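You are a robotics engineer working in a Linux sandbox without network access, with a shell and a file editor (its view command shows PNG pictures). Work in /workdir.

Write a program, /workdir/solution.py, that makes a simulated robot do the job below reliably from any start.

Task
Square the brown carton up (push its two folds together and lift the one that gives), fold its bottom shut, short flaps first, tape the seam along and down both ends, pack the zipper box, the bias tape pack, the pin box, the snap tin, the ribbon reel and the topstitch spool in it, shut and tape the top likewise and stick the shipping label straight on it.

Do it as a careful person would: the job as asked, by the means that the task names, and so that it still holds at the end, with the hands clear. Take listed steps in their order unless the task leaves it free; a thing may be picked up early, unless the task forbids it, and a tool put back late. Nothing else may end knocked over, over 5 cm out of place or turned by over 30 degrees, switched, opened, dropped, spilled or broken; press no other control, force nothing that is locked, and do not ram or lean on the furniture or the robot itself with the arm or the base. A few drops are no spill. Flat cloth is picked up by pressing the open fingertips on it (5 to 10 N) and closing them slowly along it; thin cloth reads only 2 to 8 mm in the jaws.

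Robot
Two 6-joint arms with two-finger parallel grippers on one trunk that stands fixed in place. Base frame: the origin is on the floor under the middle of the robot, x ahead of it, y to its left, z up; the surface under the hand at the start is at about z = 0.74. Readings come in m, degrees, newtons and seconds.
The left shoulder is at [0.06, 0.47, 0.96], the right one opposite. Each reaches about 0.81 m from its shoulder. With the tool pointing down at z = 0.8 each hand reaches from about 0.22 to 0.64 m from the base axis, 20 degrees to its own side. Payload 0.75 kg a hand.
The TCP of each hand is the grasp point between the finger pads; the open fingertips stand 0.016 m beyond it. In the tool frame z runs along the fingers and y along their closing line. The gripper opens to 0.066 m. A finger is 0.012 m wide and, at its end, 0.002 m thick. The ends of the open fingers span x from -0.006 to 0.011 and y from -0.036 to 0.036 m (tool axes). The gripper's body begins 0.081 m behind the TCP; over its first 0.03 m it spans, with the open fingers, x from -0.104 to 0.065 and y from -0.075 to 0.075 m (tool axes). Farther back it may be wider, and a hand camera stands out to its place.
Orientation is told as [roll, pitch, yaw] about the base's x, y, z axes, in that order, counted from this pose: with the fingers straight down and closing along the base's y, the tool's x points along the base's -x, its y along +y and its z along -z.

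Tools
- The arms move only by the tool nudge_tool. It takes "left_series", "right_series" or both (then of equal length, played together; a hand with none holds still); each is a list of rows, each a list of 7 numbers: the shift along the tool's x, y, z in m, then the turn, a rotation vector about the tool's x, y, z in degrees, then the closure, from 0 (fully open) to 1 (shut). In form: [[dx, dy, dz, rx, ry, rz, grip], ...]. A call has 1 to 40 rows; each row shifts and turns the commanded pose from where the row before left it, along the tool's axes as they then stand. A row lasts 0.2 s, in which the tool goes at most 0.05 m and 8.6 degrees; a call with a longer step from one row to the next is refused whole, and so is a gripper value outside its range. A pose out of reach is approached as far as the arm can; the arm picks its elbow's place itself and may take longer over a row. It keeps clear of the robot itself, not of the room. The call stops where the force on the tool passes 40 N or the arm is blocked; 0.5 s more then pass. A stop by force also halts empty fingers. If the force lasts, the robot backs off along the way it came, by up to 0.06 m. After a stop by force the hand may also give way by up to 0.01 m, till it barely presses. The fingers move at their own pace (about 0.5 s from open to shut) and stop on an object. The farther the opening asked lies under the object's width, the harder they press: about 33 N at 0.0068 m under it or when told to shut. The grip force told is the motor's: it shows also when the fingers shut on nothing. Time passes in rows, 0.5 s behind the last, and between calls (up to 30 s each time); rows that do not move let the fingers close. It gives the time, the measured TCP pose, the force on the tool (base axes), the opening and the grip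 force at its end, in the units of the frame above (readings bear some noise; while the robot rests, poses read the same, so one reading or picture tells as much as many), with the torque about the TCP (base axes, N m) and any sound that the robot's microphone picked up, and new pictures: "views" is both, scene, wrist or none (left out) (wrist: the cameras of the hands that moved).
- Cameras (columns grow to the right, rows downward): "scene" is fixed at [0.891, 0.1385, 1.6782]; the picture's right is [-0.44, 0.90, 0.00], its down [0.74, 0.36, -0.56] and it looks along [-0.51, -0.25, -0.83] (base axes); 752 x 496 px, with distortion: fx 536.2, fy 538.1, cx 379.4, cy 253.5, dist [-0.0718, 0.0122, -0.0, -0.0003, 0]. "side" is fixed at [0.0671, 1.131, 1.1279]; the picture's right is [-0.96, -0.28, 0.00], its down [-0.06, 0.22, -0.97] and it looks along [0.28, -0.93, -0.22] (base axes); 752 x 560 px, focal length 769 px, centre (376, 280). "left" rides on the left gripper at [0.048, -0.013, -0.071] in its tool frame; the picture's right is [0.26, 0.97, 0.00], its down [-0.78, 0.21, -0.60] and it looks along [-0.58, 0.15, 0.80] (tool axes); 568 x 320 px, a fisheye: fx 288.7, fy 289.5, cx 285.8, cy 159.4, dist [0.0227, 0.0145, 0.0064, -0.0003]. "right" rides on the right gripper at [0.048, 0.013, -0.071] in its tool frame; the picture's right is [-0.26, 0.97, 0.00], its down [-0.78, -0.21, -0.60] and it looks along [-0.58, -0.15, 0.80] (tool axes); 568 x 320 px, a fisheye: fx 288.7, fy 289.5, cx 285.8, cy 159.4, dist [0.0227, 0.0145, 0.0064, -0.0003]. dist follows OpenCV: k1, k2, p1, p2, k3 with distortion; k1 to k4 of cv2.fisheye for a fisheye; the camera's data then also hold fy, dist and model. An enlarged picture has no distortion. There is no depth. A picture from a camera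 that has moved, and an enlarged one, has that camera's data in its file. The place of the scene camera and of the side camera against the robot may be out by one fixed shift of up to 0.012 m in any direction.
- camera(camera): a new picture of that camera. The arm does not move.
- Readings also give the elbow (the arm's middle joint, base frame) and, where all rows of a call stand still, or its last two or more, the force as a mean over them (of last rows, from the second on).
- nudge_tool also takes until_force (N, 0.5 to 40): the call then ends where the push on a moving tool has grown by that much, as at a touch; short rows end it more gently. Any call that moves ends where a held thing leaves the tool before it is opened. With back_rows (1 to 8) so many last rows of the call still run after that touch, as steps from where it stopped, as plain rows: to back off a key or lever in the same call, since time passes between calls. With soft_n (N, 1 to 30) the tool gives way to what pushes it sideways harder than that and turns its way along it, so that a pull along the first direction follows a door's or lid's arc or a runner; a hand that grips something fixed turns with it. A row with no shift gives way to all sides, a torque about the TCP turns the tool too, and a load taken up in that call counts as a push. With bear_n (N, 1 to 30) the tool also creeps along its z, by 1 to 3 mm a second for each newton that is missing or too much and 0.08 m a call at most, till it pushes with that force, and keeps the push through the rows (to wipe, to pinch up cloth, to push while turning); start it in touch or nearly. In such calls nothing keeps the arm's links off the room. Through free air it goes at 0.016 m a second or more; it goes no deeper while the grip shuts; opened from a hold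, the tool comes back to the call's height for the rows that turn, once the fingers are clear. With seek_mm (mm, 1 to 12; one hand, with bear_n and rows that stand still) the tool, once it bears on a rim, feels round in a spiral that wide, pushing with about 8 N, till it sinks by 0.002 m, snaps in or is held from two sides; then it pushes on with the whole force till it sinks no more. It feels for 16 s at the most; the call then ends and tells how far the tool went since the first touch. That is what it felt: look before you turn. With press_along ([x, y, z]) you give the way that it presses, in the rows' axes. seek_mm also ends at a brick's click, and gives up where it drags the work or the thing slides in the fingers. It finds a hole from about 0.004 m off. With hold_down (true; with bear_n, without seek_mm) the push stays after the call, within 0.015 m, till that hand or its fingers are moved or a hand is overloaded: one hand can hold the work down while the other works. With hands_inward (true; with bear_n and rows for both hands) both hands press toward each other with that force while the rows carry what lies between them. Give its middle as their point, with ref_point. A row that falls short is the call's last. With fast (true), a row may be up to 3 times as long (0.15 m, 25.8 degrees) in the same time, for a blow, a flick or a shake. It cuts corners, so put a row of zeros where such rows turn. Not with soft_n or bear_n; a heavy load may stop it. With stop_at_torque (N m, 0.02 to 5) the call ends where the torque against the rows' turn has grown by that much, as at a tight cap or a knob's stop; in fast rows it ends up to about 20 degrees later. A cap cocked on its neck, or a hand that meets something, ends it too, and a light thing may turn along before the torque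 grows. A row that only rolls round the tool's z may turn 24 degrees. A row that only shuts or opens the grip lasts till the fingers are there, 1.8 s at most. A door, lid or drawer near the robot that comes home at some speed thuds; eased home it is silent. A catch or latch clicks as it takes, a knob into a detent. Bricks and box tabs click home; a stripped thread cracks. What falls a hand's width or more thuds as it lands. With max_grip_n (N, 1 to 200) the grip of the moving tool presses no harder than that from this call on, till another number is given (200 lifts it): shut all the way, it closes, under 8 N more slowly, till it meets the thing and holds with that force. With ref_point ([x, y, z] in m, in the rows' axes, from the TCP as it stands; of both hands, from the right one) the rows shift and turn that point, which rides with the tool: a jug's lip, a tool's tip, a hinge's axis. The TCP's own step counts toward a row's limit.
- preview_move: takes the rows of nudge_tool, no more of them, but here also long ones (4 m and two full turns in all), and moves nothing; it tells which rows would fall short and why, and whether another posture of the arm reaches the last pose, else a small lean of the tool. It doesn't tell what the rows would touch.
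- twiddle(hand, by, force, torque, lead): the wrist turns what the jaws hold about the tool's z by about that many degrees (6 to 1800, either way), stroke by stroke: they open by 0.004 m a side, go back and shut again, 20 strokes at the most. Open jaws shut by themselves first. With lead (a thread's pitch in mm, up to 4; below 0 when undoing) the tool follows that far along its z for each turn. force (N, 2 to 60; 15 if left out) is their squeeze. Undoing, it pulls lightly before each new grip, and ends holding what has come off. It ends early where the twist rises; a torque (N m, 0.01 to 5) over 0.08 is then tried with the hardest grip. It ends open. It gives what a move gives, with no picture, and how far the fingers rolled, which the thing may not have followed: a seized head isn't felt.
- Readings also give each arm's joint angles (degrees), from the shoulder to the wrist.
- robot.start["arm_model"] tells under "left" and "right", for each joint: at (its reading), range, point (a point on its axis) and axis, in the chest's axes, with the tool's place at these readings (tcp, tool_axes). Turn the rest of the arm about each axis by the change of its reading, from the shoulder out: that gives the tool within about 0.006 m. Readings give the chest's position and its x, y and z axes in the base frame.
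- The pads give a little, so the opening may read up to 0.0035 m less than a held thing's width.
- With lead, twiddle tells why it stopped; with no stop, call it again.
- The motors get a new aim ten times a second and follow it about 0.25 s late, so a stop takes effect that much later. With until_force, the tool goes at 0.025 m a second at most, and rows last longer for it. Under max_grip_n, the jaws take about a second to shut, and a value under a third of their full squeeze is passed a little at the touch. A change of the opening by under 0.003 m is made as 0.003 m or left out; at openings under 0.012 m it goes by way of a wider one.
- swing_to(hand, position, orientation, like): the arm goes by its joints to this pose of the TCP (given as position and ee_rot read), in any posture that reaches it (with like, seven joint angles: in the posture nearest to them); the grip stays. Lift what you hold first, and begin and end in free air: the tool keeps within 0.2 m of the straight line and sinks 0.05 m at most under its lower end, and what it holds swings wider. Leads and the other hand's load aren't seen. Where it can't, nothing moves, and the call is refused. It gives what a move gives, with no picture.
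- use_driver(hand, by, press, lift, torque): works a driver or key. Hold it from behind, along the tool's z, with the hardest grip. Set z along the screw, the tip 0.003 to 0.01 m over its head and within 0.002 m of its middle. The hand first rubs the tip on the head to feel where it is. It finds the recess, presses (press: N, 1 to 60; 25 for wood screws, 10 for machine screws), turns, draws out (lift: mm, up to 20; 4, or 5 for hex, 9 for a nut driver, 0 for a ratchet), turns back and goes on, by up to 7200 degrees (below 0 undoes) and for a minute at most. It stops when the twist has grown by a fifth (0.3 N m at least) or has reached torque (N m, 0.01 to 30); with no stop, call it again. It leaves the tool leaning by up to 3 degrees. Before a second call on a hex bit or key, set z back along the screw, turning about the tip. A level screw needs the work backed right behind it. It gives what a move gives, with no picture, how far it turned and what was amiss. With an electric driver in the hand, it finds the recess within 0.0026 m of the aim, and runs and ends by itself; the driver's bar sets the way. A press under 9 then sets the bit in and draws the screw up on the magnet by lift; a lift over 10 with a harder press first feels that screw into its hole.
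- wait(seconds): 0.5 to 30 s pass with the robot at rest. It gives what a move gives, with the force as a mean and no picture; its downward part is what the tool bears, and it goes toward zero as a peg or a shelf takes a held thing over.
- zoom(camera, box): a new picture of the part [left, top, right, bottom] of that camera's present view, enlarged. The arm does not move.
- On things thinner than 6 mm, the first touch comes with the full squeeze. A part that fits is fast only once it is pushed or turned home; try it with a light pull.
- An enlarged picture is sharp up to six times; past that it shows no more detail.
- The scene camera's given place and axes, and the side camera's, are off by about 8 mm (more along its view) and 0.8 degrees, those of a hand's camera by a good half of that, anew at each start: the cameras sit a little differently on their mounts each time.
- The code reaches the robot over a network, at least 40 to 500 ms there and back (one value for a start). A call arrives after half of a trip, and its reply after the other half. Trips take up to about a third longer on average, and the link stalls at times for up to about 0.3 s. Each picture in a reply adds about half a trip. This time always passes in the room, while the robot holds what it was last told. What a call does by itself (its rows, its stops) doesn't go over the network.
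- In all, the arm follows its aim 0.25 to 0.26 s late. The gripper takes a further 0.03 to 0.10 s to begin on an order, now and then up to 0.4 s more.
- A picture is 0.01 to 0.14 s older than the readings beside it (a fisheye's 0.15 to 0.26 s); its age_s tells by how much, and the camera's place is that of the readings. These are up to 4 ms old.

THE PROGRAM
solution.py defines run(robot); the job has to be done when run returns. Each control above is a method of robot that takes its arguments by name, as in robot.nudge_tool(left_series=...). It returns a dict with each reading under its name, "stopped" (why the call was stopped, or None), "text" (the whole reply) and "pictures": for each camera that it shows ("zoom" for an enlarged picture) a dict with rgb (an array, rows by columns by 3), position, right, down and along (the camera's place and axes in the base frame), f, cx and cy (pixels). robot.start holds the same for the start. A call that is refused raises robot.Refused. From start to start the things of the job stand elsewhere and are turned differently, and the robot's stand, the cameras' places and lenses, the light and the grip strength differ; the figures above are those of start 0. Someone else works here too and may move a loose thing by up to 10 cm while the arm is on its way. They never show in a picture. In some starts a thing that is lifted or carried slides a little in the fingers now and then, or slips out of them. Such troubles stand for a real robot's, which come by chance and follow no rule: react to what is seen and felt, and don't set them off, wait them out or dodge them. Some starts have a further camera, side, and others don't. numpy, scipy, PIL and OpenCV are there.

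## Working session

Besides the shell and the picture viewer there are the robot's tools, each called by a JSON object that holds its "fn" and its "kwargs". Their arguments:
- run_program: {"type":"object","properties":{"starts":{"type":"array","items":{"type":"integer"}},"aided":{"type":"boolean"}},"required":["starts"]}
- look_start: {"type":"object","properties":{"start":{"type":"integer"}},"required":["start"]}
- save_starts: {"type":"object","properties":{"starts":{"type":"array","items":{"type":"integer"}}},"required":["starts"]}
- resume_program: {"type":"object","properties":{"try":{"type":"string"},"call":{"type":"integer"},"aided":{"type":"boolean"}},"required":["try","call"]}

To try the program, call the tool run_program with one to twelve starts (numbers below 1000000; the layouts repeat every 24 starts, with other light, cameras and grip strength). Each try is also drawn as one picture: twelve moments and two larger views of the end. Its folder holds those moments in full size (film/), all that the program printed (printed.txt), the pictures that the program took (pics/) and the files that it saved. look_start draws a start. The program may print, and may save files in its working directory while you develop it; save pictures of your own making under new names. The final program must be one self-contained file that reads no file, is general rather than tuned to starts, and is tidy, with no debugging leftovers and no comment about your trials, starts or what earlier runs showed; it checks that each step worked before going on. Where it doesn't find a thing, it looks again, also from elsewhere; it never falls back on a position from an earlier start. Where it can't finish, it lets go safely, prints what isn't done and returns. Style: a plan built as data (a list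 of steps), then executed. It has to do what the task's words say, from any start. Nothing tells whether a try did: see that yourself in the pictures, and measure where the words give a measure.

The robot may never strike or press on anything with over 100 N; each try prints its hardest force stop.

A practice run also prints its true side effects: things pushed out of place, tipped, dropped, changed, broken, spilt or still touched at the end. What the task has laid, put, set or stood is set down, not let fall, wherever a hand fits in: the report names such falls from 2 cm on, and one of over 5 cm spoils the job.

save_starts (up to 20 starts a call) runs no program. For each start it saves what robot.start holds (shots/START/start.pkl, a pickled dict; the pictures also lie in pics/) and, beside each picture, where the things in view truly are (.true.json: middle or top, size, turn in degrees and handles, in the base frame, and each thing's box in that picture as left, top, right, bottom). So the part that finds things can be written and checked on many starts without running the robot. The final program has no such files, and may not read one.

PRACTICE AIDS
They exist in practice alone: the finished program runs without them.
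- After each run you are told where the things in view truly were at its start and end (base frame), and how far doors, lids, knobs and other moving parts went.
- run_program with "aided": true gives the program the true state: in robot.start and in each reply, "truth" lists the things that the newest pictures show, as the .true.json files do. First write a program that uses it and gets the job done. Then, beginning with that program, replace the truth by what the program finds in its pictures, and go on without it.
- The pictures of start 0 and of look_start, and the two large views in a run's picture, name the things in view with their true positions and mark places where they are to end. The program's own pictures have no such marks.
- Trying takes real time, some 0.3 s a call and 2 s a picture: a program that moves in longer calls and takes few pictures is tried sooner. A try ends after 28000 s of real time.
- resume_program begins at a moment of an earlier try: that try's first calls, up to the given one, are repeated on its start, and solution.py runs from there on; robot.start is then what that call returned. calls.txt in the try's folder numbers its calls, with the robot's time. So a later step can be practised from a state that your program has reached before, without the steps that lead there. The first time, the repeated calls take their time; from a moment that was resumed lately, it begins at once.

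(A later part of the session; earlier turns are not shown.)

```bash
cd /workdir; sed -n 1,520p dev/job.py
```

```text
import contextlib

from eyes import *

# ---------------------------------------------------------------- the things of the job

TIP, SHUT_BLADE, OPEN_BLADE = vec(0, 0, 0.016), vec(0, -0.002, 0.016), vec(0, -0.0355, 0.016)
HALF_LENGTH, HALF_WIDTH, FLAP = 0.122, 0.087, 0.083
FLAT_EDGE, LEFT_FOLD, RIGHT_FOLD = 0.1355, -0.12, 0.29
BOTTOM_UP, UPRIGHT = 0.185, 0.101

SIZES = {'zipper box': (0.095, 0.044, 0.028), 'bias tape pack': (0.08, 0.05, 0.022),
         'pin box': (0.072, 0.046, 0.024), 'snap tin': (0.054, 0.054, 0.03),
         'ribbon reel': (0.052, 0.052, 0.028), 'topstitch spool': (0.039, 0.039, 0.056)}
ITEM_GRIP, FULL_GRIP = 12, 200

# Where each item stands in the carton, clear of the short flaps' swing; the hand's lean there; how far off its middle
# it is held; and how far it is slid toward the robot at the end, pushing its neighbour along.
SLOTS = {'pin box': (vec(0.033, -0.029, 0.007), 5, 0.023, 0), 'snap tin': (vec(0.028, 0.022, 0.007), 14, 0, 0.02),
         'ribbon reel': (vec(-0.025, 0.051, 0.007), 22, 0, 0), 'bias tape pack': (vec(-0.028, -0.026, 0.007), 5, 0.02, 0),
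         'zipper box': (vec(-0.014, -0.029, 0.031), 6, 0.018, 0), 'topstitch spool': (vec(-0.013, 0.053, 0.035), 18, 0, 0)}

GUN_GRIP, GUN_ROLLER, GUN_NOSE = vec(-0.05, -0.017, -0.005), vec(0.141, -0.05, 0), vec(0.153, -0.05, -0.029)
GUN_PARTS = [((0.0365, 0.0095, -0.029), (0.106, 0.106, 0.058)), ((-0.085, -0.017, -0.029), (0.14, 0.024, 0.047))]
GUN_TO_TOOL = np.diag([1.0, -1.0, -1.0])
GUN_UPRIGHT = rot(Z * -90) @ rot(Y * 90)
GUN_BEARING, GUN_REACH, GUN_ASIDE, HANDLE_WIDTH = -8.0, 0.47, -0.63, 0.022

FEEDER_MIDDLE, FEEDER_SIZE = vec(0.014, 0, -0.075), (0.144, 0.12, 0.076)


def at(place, R, point, grip=None):
    """The waypoint that brings a point of the tool to a place."""
    return place - R @ point, R, grip


def closure(width):
    return float(np.clip(1 - width / OPENING, 0, 1))


def hand_points(opening):
    """Points of the fingers and the gripper's body that come nearest to things beside the work."""
    fingers = [(x, side * (opening / 2 + 0.003 + min(0.035, 0.47 * back)), 0.016 - back)
               for back in (0, 0.015, 0.03, 0.05, 0.075) for side in (1, -1)
               for x in (max(-0.03, -0.006 - 0.4 * back), min(0.03, 0.011 + 0.4 * back))]
    cube = [(0.066, y, z) for y in (-0.026, 0, 0.026) for z in (-0.062, -0.09)]
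    rail = [(x, y, -0.081) for x in (-0.03, 0.03) for y in (-0.075, -0.04, 0, 0.04, 0.075)]
    return np.array(fingers + cube + rail + [(-0.11, y, -0.098) for y in (-0.024, 0.024)])


BENCH = Frame((0.435, -0.15, TABLE), -47.0)
HAND_OVER = Frame((0.335, 0.069, TABLE), 43.0)
LEFT_ASIDE, RIGHT_ASIDE = (vec(0.34, 0.28, 0.98), attitude(-30, 0)), (vec(0.33, -0.33, 1.02), attitude(25, 10))
OVERLOOKS = (((0.4, 0.15), (0.42, -0.2), 10), ((0.57, 0.17), (0.57, -0.15), 10), ((0.42, 0.5), (0.47, -0.55), 10),
             ((0.52, 0.33), (0.5, -0.42), -15), ((0.36, 0.02), (0.36, -0.35), 40), ((0.6, 0.0), (0.36, -0.62), 20))
SPARE_SPOTS = [vec(x, y, TABLE) for x in (0.36, 0.39, 0.42, 0.45) for y in np.arange(0.24, 0.73, 0.02)]
NEAR, FAR, LONG, SHORT = 0, 2, (0, 2), (1, 3)
TRIES = 4


class Job:
    def __init__(self, rig, eyes):
        self.rig, self.eyes = rig, eyes
        self.left, self.right = rig.left, rig.right
        self.attempt, self.items, self.spare_spots = 0, {}, []
        self.flat, self.shear = None, 2.0
        self.label = self.gun = self.gun_home = None
        self.carton, self.rim, self.flaps = BENCH, None, np.zeros(4)
        self.roller, self.aside = GUN_TO_TOOL.T @ (GUN_ROLLER - GUN_GRIP), 0.0

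    def flap_point(self, across, side, angle, radius, along=0.0, off=0.0):
        """A point on a flap that is folded inward by an angle, `off` beyond its middle plane."""
        half, rim = (HALF_WIDTH, self.rim) if across else (HALF_LENGTH, self.rim - 0.004)
        out = side * (half - radius * sind(angle) - off * cosd(angle))
        height = rim + 0.002 + radius * cosd(angle) - off * sind(angle)
        return self.carton(along, out, height) if across else self.carton(out, along, height)

    def feeder_clearance(self, points):
        return Frame(self.label(*FEEDER_MIDDLE), self.label.yaw).clearance(FEEDER_SIZE, points)

    # ------------------------------------------------------------ looking

    def view(self, **views):
        """Points the hands' cameras, each given as (target, heading, elevation, distance), past the open fingers."""
        poses = {}
        for side, (target, heading, elevation, distance) in views.items():
            for step in range(8):
                down = elevation - 3 * step
                ray = rot(Z * heading) @ vec(cosd(down), 0, -sind(down))
                poses[side] = at(target - ray * (distance + 0.015 * step), attitude(heading, 68 - down),
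                                 vec(0.048, 0, -0.071), 0)
                if self.rig.arms[side].reaches(*poses[side][:2]):
                    break
        self.rig.swing(**poses)

    def overlooks(self):
        """Looks over both tables, from one place after another."""
        self.rise()
        for left, right, heading in OVERLOOKS:
            self.view(left=(vec(*left, TABLE), -heading, 66, 0.42), right=(vec(*right, TABLE), heading, 66, 0.42))
            yield self.eyes.take(*SIDES)

    def survey(self):
        pictures, places = [], {}
        for count, pair in enumerate(self.overlooks(), 1):
            pictures += pair
            if count == 3:
                self.flat, self.shear = self.eyes.flat(pictures, None, (2,))
            if count >= 3 and len(places := self.eyes.layout(pictures)) == len(SHAPES):
                break
        else:
            raise Setback('not found: ' + ', '.join(name for name in SHAPES if name not in places))
        self.gun, self.label, self.items = places.pop('tape gun'), places.pop('label'), places
        self.gun_home = self.gun
        self.spare_spots = [spot for spot in SPARE_SPOTS if self.eyes.is_bare(pictures, spot, 0.05)]
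        self.look_at_flat()

    def find(self, name):
        """Looks for an item that is not where it was; tells whether it is on a table."""
        for pictures in self.overlooks():
            if place := self.eyes.thing(pictures, name):
                self.items[name] = place
                return not (self.rim and beyond(self.carton.local(place.origin), 0, HALF_LENGTH, HALF_WIDTH) < 0)
        return False

    def rise(self):
        """Lifts hands that are low straight up, as far as they reach."""
        for side, arm in self.rig.arms.items():
            heights = [z for z in np.arange(1.0, arm.p[2], -0.02) if arm.reaches(vec(*arm.p[:2], z), arm.R)]
            if heights:
                self.rig.move(**{side: (vec(*arm.p[:2], heights[0]),)}, speed=0.15)

    def look_at_flat(self):
        middle = self.flat(0.085, 0, 0.02)
        self.view(left=(self.flat(0, 0, 0.02), -50, 48, 0.4), right=(middle, 25, 62, 0.4))
        self.flat, self.shear = self.eyes.flat(self.eyes.take(*SIDES), self.flat, (2, 18, 35, 55, 77))

    def see_carton(self, sides=SIDES, loose=range(4)):
        """Updates the standing carton from where the hands are; `loose` names the flaps that may have moved."""
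        pictures = self.eyes.take(*sides)
        self.carton, self.shear, self.flaps = self.eyes.carton(pictures, self.carton, Z * (self.rim - 0.0495), 0, self.flaps,
                                                               90 * (self.rim == UPRIGHT), loose)
        return pictures

    def look_at_carton(self, loose=range(4)):
        middle = self.carton(0, 0, self.rim / 2 + 0.03)
        self.view(left=(middle, -78, 44, 0.41), right=(middle, 45, 58, 0.39))
        return self.see_carton(SIDES, loose)

    def look_at_tool(self, side, name, place, *view):
        """The gun's or the label's place, from close by; if it has moved, it is looked for around its old place."""
        for x, y in ((0, 0), (0.08, 0.08), (-0.05, 0.12), (0.06, -0.1), (-0.1, 0)):
            target = Frame(place.origin + vec(x, y, 0), 0)
            for _ in range(3):
                self.view(**{side: (target.origin, *view)})
                found = self.eyes.thing(self.eyes.take(side), name, place)
                if not found or (name == 'label' and found.gap(self.carton) < 0.12):
                    break
                if found.gap(target) < 0.04:
                    return found
                place = target = found
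        raise Setback(f'the {name} is nowhere to be seen')

    # ------------------------------------------------------------ items

    @staticmethod
    def grasp_height(name):
        height = SIZES[name][2]
        return min(height, 0.85 * height + 0.003)

    def best_grasp(self, side, name):
        """The heading, lean, sideways lean and opening that reach an item with the most room; None if none does."""
        arm, item, (length, width, _) = self.rig.arms[side], self.items[name], SIZES[name]
        place = item(0, 0, self.grasp_height(name))
        bearing = arm.bearing(place)
        turns = range(-80, 81, 10) if length == width else [wrap(item.yaw - bearing, 180)]
        options = sorted((0.15 * lean + 0.4 * abs(roll) + 0.02 * abs(turn) + 300 * (0.022 - spare), turn, lean, roll, spare)
                         for turn in turns for lean in range(0, 46, 5) for roll in (0, 5, -5, 10, -10)
                         for spare in (0.022, 0.013))
        best, best_score = None, -np.inf
        for cost, turn, lean, roll, spare in options:
            if 12 - cost < best_score:
                break
            R = attitude(bearing + turn, lean) @ rot(X * roll)
            if arm.slack(place, R) < 0.004 or arm.slack(place + Z * 0.12 - R[:, 2] * 0.02, R) < 0:
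                continue
            hand = place + hand_points(min(OPENING, width + spare)) @ R.T
            points = np.vstack([hand, hand + Z * 0.035 - R[:, 2] * 0.01])
            room = min([0.012, self.feeder_clearance(points)] +
                       [other.clearance(SIZES[key], points) for key, other in self.items.items() if key != name])
            score = 1000 * (room + 2 * min(room, 0)) - cost
            if score > best_score:
                best, best_score = (bearing + turn, lean, roll, width + spare), score
        return best

    def holds(self, side, width):
        return -0.008 < self.rig.arms[side].width - width < 0.006

    def grasp_for(self, side, name, lean):
        """How to take an item: with a lean given, as it lies on the hand-over spot."""
        item, (length, width, _) = self.items[name], SIZES[name]
        turn = (length != width) * wrap(item.yaw - HAND_OVER.yaw, 180)
        if lean is None and (grasp := self.best_grasp(side, name)):
            return grasp
        if lean is not None and item.gap(HAND_OVER) < 0.025 and abs(turn) < 20:
            return HAND_OVER.yaw + turn, lean, 0, OPENING
        raise Setback(f'the {name} is out of reach')

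    def still_there(self, side, name, within):
        """Looks at an item from where the hand is; tells whether it lies where it was seen before."""
        before, seen = self.items[name], self.eyes.thing(self.eyes.take(side), name, self.items[name])
        self.items[name] = seen or before
        return seen and seen.gap(before) < within

    def try_pick(self, side, name, lean, offset):
        """Looks at an item from close by and grips it. Returns the tool's axes against the item's, or None."""
        def gripping(lift=0.0):
            item = self.items[name]
            frame = Frame(item.origin, heading + (length != width) * wrap(item.yaw - heading, 180))
            R = frame.R @ held
            return frame(offset, 0, self.grasp_height(name) + lift) - R[:, 2] * 0.25 * min(lift, 0.08), R

        arm, (length, width, _) = self.rig.arms[side], SIZES[name]
        heading, tilt, _, _ = self.grasp_for(side, name, lean)
        self.view(**{side: (self.items[name](0, 0, SIZES[name][2]), heading, 64 - tilt / 2, 0.21)})
        if (seen := self.still_there(side, name, 0.025)) is None and not self.find(name):
            raise Setback(f'the {name} is nowhere to be seen')
        if not seen:
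            return None
        heading, tilt, roll, opening = self.grasp_for(side, name, lean)
        held = attitude(0, tilt) @ rot(X * roll)
        self.rig.move(**{side: [gripping(0.07), gripping(0.032)]}, speed=0.15, rest=1)
        if self.still_there(side, name, 0.012):
            self.rig.move(**{side: [(*gripping(0.028), closure(opening)), gripping()]}, speed=0.08)
            self.rig.move(**{side: (None, None, 1)}, rest=4, free=(), max_grip_n=ITEM_GRIP)
            self.eyes.note(f'shut {arm.width:.4f}')
            for lift, speed in ((0.02, 0.06), (0.1, 0.15)):
                if self.holds(side, width):
                    self.rig.move(**{side: gripping(lift)}, speed=speed, free=())
            if self.holds(side, width):
                return held
            self.eyes.note(f'missed {arm.width:.4f}')
            self.rig.move(**{side: (None, None, closure(opening))}, rest=2, free=())
        self.rig.move(**{side: (vec(*arm.goal[0][:2], TABLE + 0.13),)})
        return None

    def pick(self, side, name, lean=None, offset=0.0):
        """Takes an item from the table; with a lean given, from the hand-over spot."""
        for _ in range(6):
            held = self.try_pick(side, name, lean, offset)
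            if held is not None:
                return held
        raise Setback(f'the {name} could not be picked up')

    def put(self, side, way_in, R):
        """Sets a held item down at the end of a way, and leaves by it. Tells whether it was still held."""
        arm, way = self.rig.arms[side], [(place, R) for place in way_in]
        self.rig.move(**{side: way[:-2]}, speed=0.15)
        if arm.width > 0.012:
            self.rig.move(**{side: [way[-2], (way_in[-1] - Z * 0.002, R)]}, speed=0.06, free=())
        held = arm.width > 0.012
        self.eyes.note(f'put {arm.width:.4f} lag {(arm.p - arm.goal[0])[2]:.4f}')
        self.rig.move(**{side: (None, None, closure(arm.width + 0.009) if held else 1)}, rest=3, free=())
        self.rig.move(**{side: [(way_in[-1] + Z * 0.03, R)] + way[-3::-1]}, speed=0.12)
        return held

    def shift(self, side, name, spot):
        """Moves an item to another spot of the table."""
        held, arm = self.pick(side, name), self.rig.arms[side]
        length, width, _ = SIZES[name]
        place = spot(0, 0, self.grasp_height(name))
        heading = arm.bearing(place) if length == width and held[0, 2] > sind(18) else spot.yaw
        R = rot(Z * heading) @ held
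        self.rig.swing(**{side: (place + Z * 0.11, R)})
        if not self.put(side, [place + Z * 0.11, place + Z * 0.035, place + Z * 0.01, place], R):
            self.find(name)
            raise Setback(f'the {name} slipped from the fingers')
        self.items[name] = Frame(spot.origin, heading)

    def in_the_way(self, name):
        item, (length, width, _) = self.items[name], SIZES[name]
        extent = (length * abs(sind(item.yaw)) + width * abs(cosd(item.yaw)) if length != width else width) / 2
        return item.origin[1] - extent < (0.18 if item.origin[0] < 0.4 else 0.14)

    def bring(self, name, spot):
        """The left hand takes an item to a spot; the right one passes on what the left cannot reach."""
        if self.best_grasp('left', name) is None:
            self.rig.move(left=LEFT_ASIDE)
            self.shift('right', name, HAND_OVER)
        self.rig.move(right=RIGHT_ASIDE)
        self.shift('left', name, spot)

    def spare_spot(self):
        """The bare spot that has most room around it, up to a hand's width; of those, the nearest."""
        def merit(spot):
            room = min(np.linalg.norm(item.origin - spot) for item in self.items.values())
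            return min(room, self.feeder_clearance(spot[None] + Z * 0.03), 0.13) - 0.1 * spot[1] - 0.05 * spot[0]

        if not self.spare_spots:
            raise Setback('there is no room to set things aside')
        return Frame(max(self.spare_spots, key=merit), 0)

    def clear_table(self):
        """Sets aside the items that lie where the carton is worked on."""
        while names := list(filter(self.in_the_way, self.items)):
            name = min(names, key=lambda key: (self.best_grasp('left', key) is None, HAND_OVER.gap(self.items[key])))
            self.bring(name, self.spare_spot())

    def pack(self, name):
        slot, lean, offset, slide = SLOTS[name]
        self.bring(name, HAND_OVER)
        self.rig.move(left=LEFT_ASIDE)
        height = self.grasp_height(name)
        over = (HAND_OVER.origin + vec(-0.015, -0.03, 0.225 + height), attitude(HAND_OVER.yaw, max(lean, 20)))
        self.rig.move(right=over)
        self.pick('right', name, max(lean, 13), offset)
        self.rig.move(right=over, free=())
        place = slot + vec(0, offset, height)
        way_in = [self.carton(0, place[1], 0.225 + height), self.carton(*place + vec(0, slide, 0.048)),
                  self.carton(*place + vec(0, slide, 0.004)), self.carton(*place)]
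        self.put('right', way_in, attitude(self.carton.yaw + 90, lean))
        self.view(right=(self.carton(0, 0, 0.04), HAND_OVER.yaw, 68, 0.3))
        pictures = self.see_carton(['right'], ())
        inside = self.eyes.thing(pictures, name, Frame(self.carton(*slot), self.carton.yaw + 90))
        if not (inside and inside.gap(self.carton) < 0.1) and self.find(name):
            raise Setback(f'the {name} is not in the carton')
        del self.items[name]

    # ------------------------------------------------------------ the flat carton

    @staticmethod
    def on_ledge(flat, y, z):
        R = flat.R @ attitude(np.interp(flat.origin[1], (-0.19, -0.11), (68, 80)), 40, 90)
        return at(flat(-0.02, y - FLAT_EDGE, z), R, SHUT_BLADE, 1)

    @staticmethod
    def scooping(flat, angle, radius, z):
        place = flat(0.12 + radius * cosd(angle), -0.03, z + radius * sind(angle))
        return at(place, flat.R @ attitude(180, 45, 90), OPEN_BLADE, 0)

    def room_at(self, flat):
        """The least room that the hands and the opening carton have with the carton lying there."""
        reach = min(self.left.slack(*self.on_ledge(flat, 0.019, -0.006)[:2]),
                    self.right.slack(*self.scooping(flat, 145, 0.157, 0)[:2]))
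        outline = flat.local(np.array([self.label(x, y, 0) for x in np.linspace(-0.058, 0.086, 13) for y in (-0.06, 0.06)]))
        wall = (LEFT_FOLD - outline[:, 0]) * sind(42) - outline[:, 2] * cosd(42)
        feeder = np.maximum(wall, outline[:, 1] - FLAT_EDGE).min()
        place, R, _ = self.scooping(flat, 0, 0.185, 0)
        points = np.vstack([place + hand_points(OPENING) @ R.T,
                            [flat(RIGHT_FOLD, y, 0.01) for y in np.linspace(-FLAT_EDGE, FLAT_EDGE, 20)]])
        gun = min(Frame(self.gun(*middle), self.gun.yaw).clearance(size, points) for middle, size in GUN_PARTS)
        far = max(flat(x, FLAT_EDGE, 0)[0] for x in (LEFT_FOLD, RIGHT_FOLD))
        place, R, _ = self.on_ledge(flat, -0.017, 0)
        return min(reach + 0.004, feeder, gun, flat(0, -FLAT_EDGE, 0)[0] - 0.33, (place - HAND * R[:, 2])[0] - 0.245, 0.67 - far,
                   -0.04 - flat.origin[1], (flat.yaw + 118) / 400, (-80 - flat.yaw) / 400)

    def pressing(self, flat, x, grip, lift=0.0, facing=None):
        """The right fingertips on a point of the flat carton's middle line, or over it.

        The hand points away from its shoulder when the carton lies at `facing`, and turns with the carton."""
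        facing, place = facing or flat, flat(x, 0, 0.011 if grip == 0 else 0.008)
        reach = np.linalg.norm((place - self.right.shoulder)[:2])
        R = attitude(self.right.bearing(facing(x, 0, 0)) + flat.yaw - facing.yaw, np.interp(reach, (0.45, 0.72), (10, 35)))
        return at(place + Z * (lift or -np.interp(reach, (0.35, 0.6), (0.004, 0.012))), R, TIP, grip)

    def drag(self, x, end, grip):
        """Carries a point of the flat carton to where it is on `end`."""
        def on_way(share, lift=0.0):
            return self.pressing(self.flat.toward(end, share), x, grip, lift, self.flat.toward(end, 0.5))

        self.rig.move(right=[on_way(0, 0.08), on_way(0, 0.02)])
        self.rig.move(right=[on_way(share) for share in np.linspace(0, 1, 5)], speed=0.05, rest=1, free=())
        self.rig.move(right=on_way(1, 0.06), speed=0.08)
        self.flat = end

    def line_up(self):
        """Slides the flat carton to where both hands can work on it: turned by an end, shifted by its middle."""
        places = [Frame((x, y, TABLE), yaw) for x in (0.46, 0.475, 0.49, 0.505) for y in np.arange(-0.23, -0.04, 0.01)
                  for yaw in (-90, -97, -104, -111)]
        goal = max(places, key=lambda place: min(self.room_at(place), 0.025) - 0.02 * place.gap(self.flat)
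                   - 0.00003 * abs(place.yaw - self.flat.yaw))
        for count in range(10):
            self.look_at_flat()
            flat = self.flat
            if self.room_at(flat) > min(self.room_at(goal) - 0.008, 0.006) - 0.001 * count or self.shear > 8:
                return
            yaw = flat.yaw + np.clip(goal.yaw - flat.yaw, -20, 20)
            if abs(yaw - flat.yaw) < 3:
                self.drag(0.085, Frame(goal.origin, flat.yaw), 0)
            else:
                ends = {x: Frame(flat(pivot, 0, 0) - rot(Z * yaw) @ X * pivot, yaw) for x, pivot in ((-0.095, 0.2), (0.22, 0))}
                x = min(ends, key=lambda key: goal.gap(ends[key]))
                self.drag(x, ends[x], 1)
        raise Setback('the flat carton does not slide to its place')

    def touch_table(self, side, pose, point, firmness):
        """Lowers a fingertip step by step until the table holds it back. Returns the height at which it reads there."""
        arm, step = self.rig.arms[side], min(0.003, 0.7 * firmness)
        self.rig.move(**{side: pose(0.025)})
        for z in np.arange(0.007, -0.02, -step):
            self.rig.move(**{side: pose(z)}, speed=0.025, free=(), until_force=40)
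            height = (arm.p + arm.R @ point)[2] - TABLE
            if self.rig.reply['stopped']:
                return z + 2 * step
            if height - z > firmness:
                break
        return height

    def push_folds(self):
        def pushing(gap, z):
            return {'left': at(self.flat(LEFT_FOLD - gap, -0.035, z), attitude(-75, 38), TIP, 1),
                    'right': at(self.flat(RIGHT_FOLD + gap, -0.035, z + 0.005), self.flat.R @ attitude(180, 5, 90), TIP, 1)}

        self.rig.swing(**pushing(0.02, 0.12))
        self.rig.move(**pushing(0.02, 0.02))
        self.rig.move(**together([pushing(0.02, 0.001), pushing(-0.006, 0.001)]), speed=0.025, until_force=30, free=())
        self.rig.move(**together([pushing(0.02, 0.006), pushing(0.02, 0.1)]), speed=0.08)

    def hold_ledge(self, height):
        """The left fingertips slip over the edge of the lower long flap at this height, and press it on the table.

        Returns how much higher than that flap they came down; None if they hold it."""
        def rest_height():
            return (self.left.p + self.left.R @ SHUT_BLADE)[2] - TABLE - floor

        rig, flat, steadied = self.rig, self.flat, self.shear < 10
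        rig.swing(left=self.on_ledge(flat, -0.017, 0.1), right=self.pressing(flat, 0.11, 1, 0.2 - 0.12 * steadied))
        if steadied:
            rig.move(right=self.pressing(flat, 0.11, 1, 0.02))
            rig.move(right=self.pressing(flat, 0.11, 1), speed=0.05, free=())
        floor = self.touch_table('left', lambda z: self.on_ledge(flat, -0.017, z), SHUT_BLADE, 0.007)
        before = self.on_ledge(flat, -0.017, floor + height)
        rig.move(left=before, speed=0.04)
        rig.settle(left=before[:2], within=0.0012)
        rig.move(left=[self.on_ledge(flat, y, floor + z) for y, z in ((0.01, height), (0.012, 0), (0.011, -0.0055))],
                 speed=0.03, free=())
        miss = rest_height() - 0.004
        self.eyes.peek(f'floor {floor:.4f} height {height:.4f} landed {rest_height():.4f}')
        rig.move(right=self.pressing(flat, 0.11, 1, 0.2 - 0.11 * steadied), speed=0.12)
        if abs(miss) > 0.003:
            self.leave_ledge(flat)
            return miss
        rig.move(left=self.on_ledge(flat, 0.013, floor - 0.018), speed=0.03, free=())
        return None

    def leave_ledge(self, flat):
        height = (self.left.p + self.left.R @ SHUT_BLADE)[2] - TABLE
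        self.rig.move(left=[self.on_ledge(flat, y, height + z) for y, z in ((0.012, 0.004), (-0.025, 0.012))], speed=0.05)
        self.rig.move(left=self.on_ledge(flat, -0.04, 0.16))

    def lift_fold(self):
        """Lifts the right fold and swings it far over, so that the tube springs back to nearly square."""
        def arc(*angles):
            return [self.scooping(flat, angle, np.interp(angle, (0, 40), (0.156, 0.15)), level) for angle in angles]

        rig, flat, held_at = self.rig, self.flat, self.left.p[2]
        angle = max(0, self.shear - 10)
        rig.swing(right=self.scooping(flat, angle, 0.192, 0.1))
        level = 0 if angle else self.touch_table('right', lambda z: self.scooping(flat, 0, 0.192, z), OPEN_BLADE, 0.003)
        for level in (level + 0.0005, level + 0.002):
            rig.move(right=[self.scooping(flat, angle, 0.192, level)] + arc(angle), speed=0.025, free=(), until_force=40)
            if not rig.reply['stopped']:
                break
        for top, speed in ((angle + 14, 0.05), (angle + 40, 0.1), (142, 0.12)):
            rig.move(right=arc(*np.arange(top, angle, -7)[::-1]), speed=speed, free=())
            self.eyes.peek(f'lifted {top} left {self.left.p[2] - held_at:.4f}')
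            angle = top
            if not -0.0015 < self.left.p[2] - held_at < 0.006:
                break
        lowest = angle / 4
        rig.move(right=arc(*np.linspace(angle, lowest, 9)), speed=0.12)
        rig.move(right=[self.scooping(flat, lowest, 0.2, 0.005), self.scooping(flat, 35, 0.21, 0.14)], speed=0.15)
        self.leave_ledge(flat)

    def square_up(self):
        self.line_up()
        if self.shear < 8:
            self.push_folds()
        height = 0.005
        for _ in range(8):
            self.line_up()
            if self.shear > 66:
                return
            if miss := self.hold_ledge(height + 0.003 * (self.shear > 10)):
                height = np.clip(height - 0.002 * np.sign(miss), 0, 0.009)
            else:
                self.lift_fold()
        raise Setback('the carton is not squared up')

    def pinch(self, *sides):
        """Shuts the jaws on a flap."""
        self.rig.move(**{side: (None, None, 1) for side in sides}, rest=4, free=(), max_grip_n=FULL_GRIP)
        self.eyes.peek('pinched')
        if not all(0.001 < self.rig.arms[side].width < 0.007 for side in sides):
            raise Setback('the jaws missed a flap')

    def stand_up(self):
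        """Pinches both short bottom flaps of the lying tube and stands it on the bench, bottom up.

        One flap is bent in between the long ones before letting go, to keep the tube square."""
        def holding(place, tilt, grip, radius=0.055, lift=0.0, steeper=0, fold=5):
            middle = place(0, 0, lift + FLAT_EDGE * sind(tilt) + 0.089 * cosd(tilt))
            B, share, poses = place.R @ rot(X * -tilt), tilt / 90, {}
            for side, end, bend, spin in (('left', -1, 20 * share, 0), ('right', 1, -fold * share, min(0, 24 * share - 8))):
                F = rot(Z * end * bend)
                poses[side] = (middle + B @ (vec(end * HALF_LENGTH, -0.05, 0.01) - F @ Y * radius),
                               B @ F @ attitude(90, 77 + 6 * share - steeper, spin), grip)
            return poses

        rig = self.rig
        self.look_at_flat()
        start = Frame(self.flat(0.099 * cosd(self.shear) / sind(self.shear), 0, 0), self.flat.yaw)
        rig.swing(**holding(start, 25, 0, 0.14, 0.03))
        rig.move(**holding(start, 0, 0, 0.112, 0.01, steeper=7))
        rig.move(**holding(start, 0, 0), speed=0.08)
        self.pinch(*SIDES)
        path = [holding(Frame(start.toward(BENCH, share).origin, start.toward(BENCH, share ** 2).yaw), 90 * share, 1,
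                        lift=0.015) for share in np.linspace(0, 1, 12)]
        rig.move(**together(path), speed=0.1, spin=25, free=())
        rig.move(**holding(BENCH, 90, 1, lift=-0.003), speed=0.04, rest=2, free=())
```

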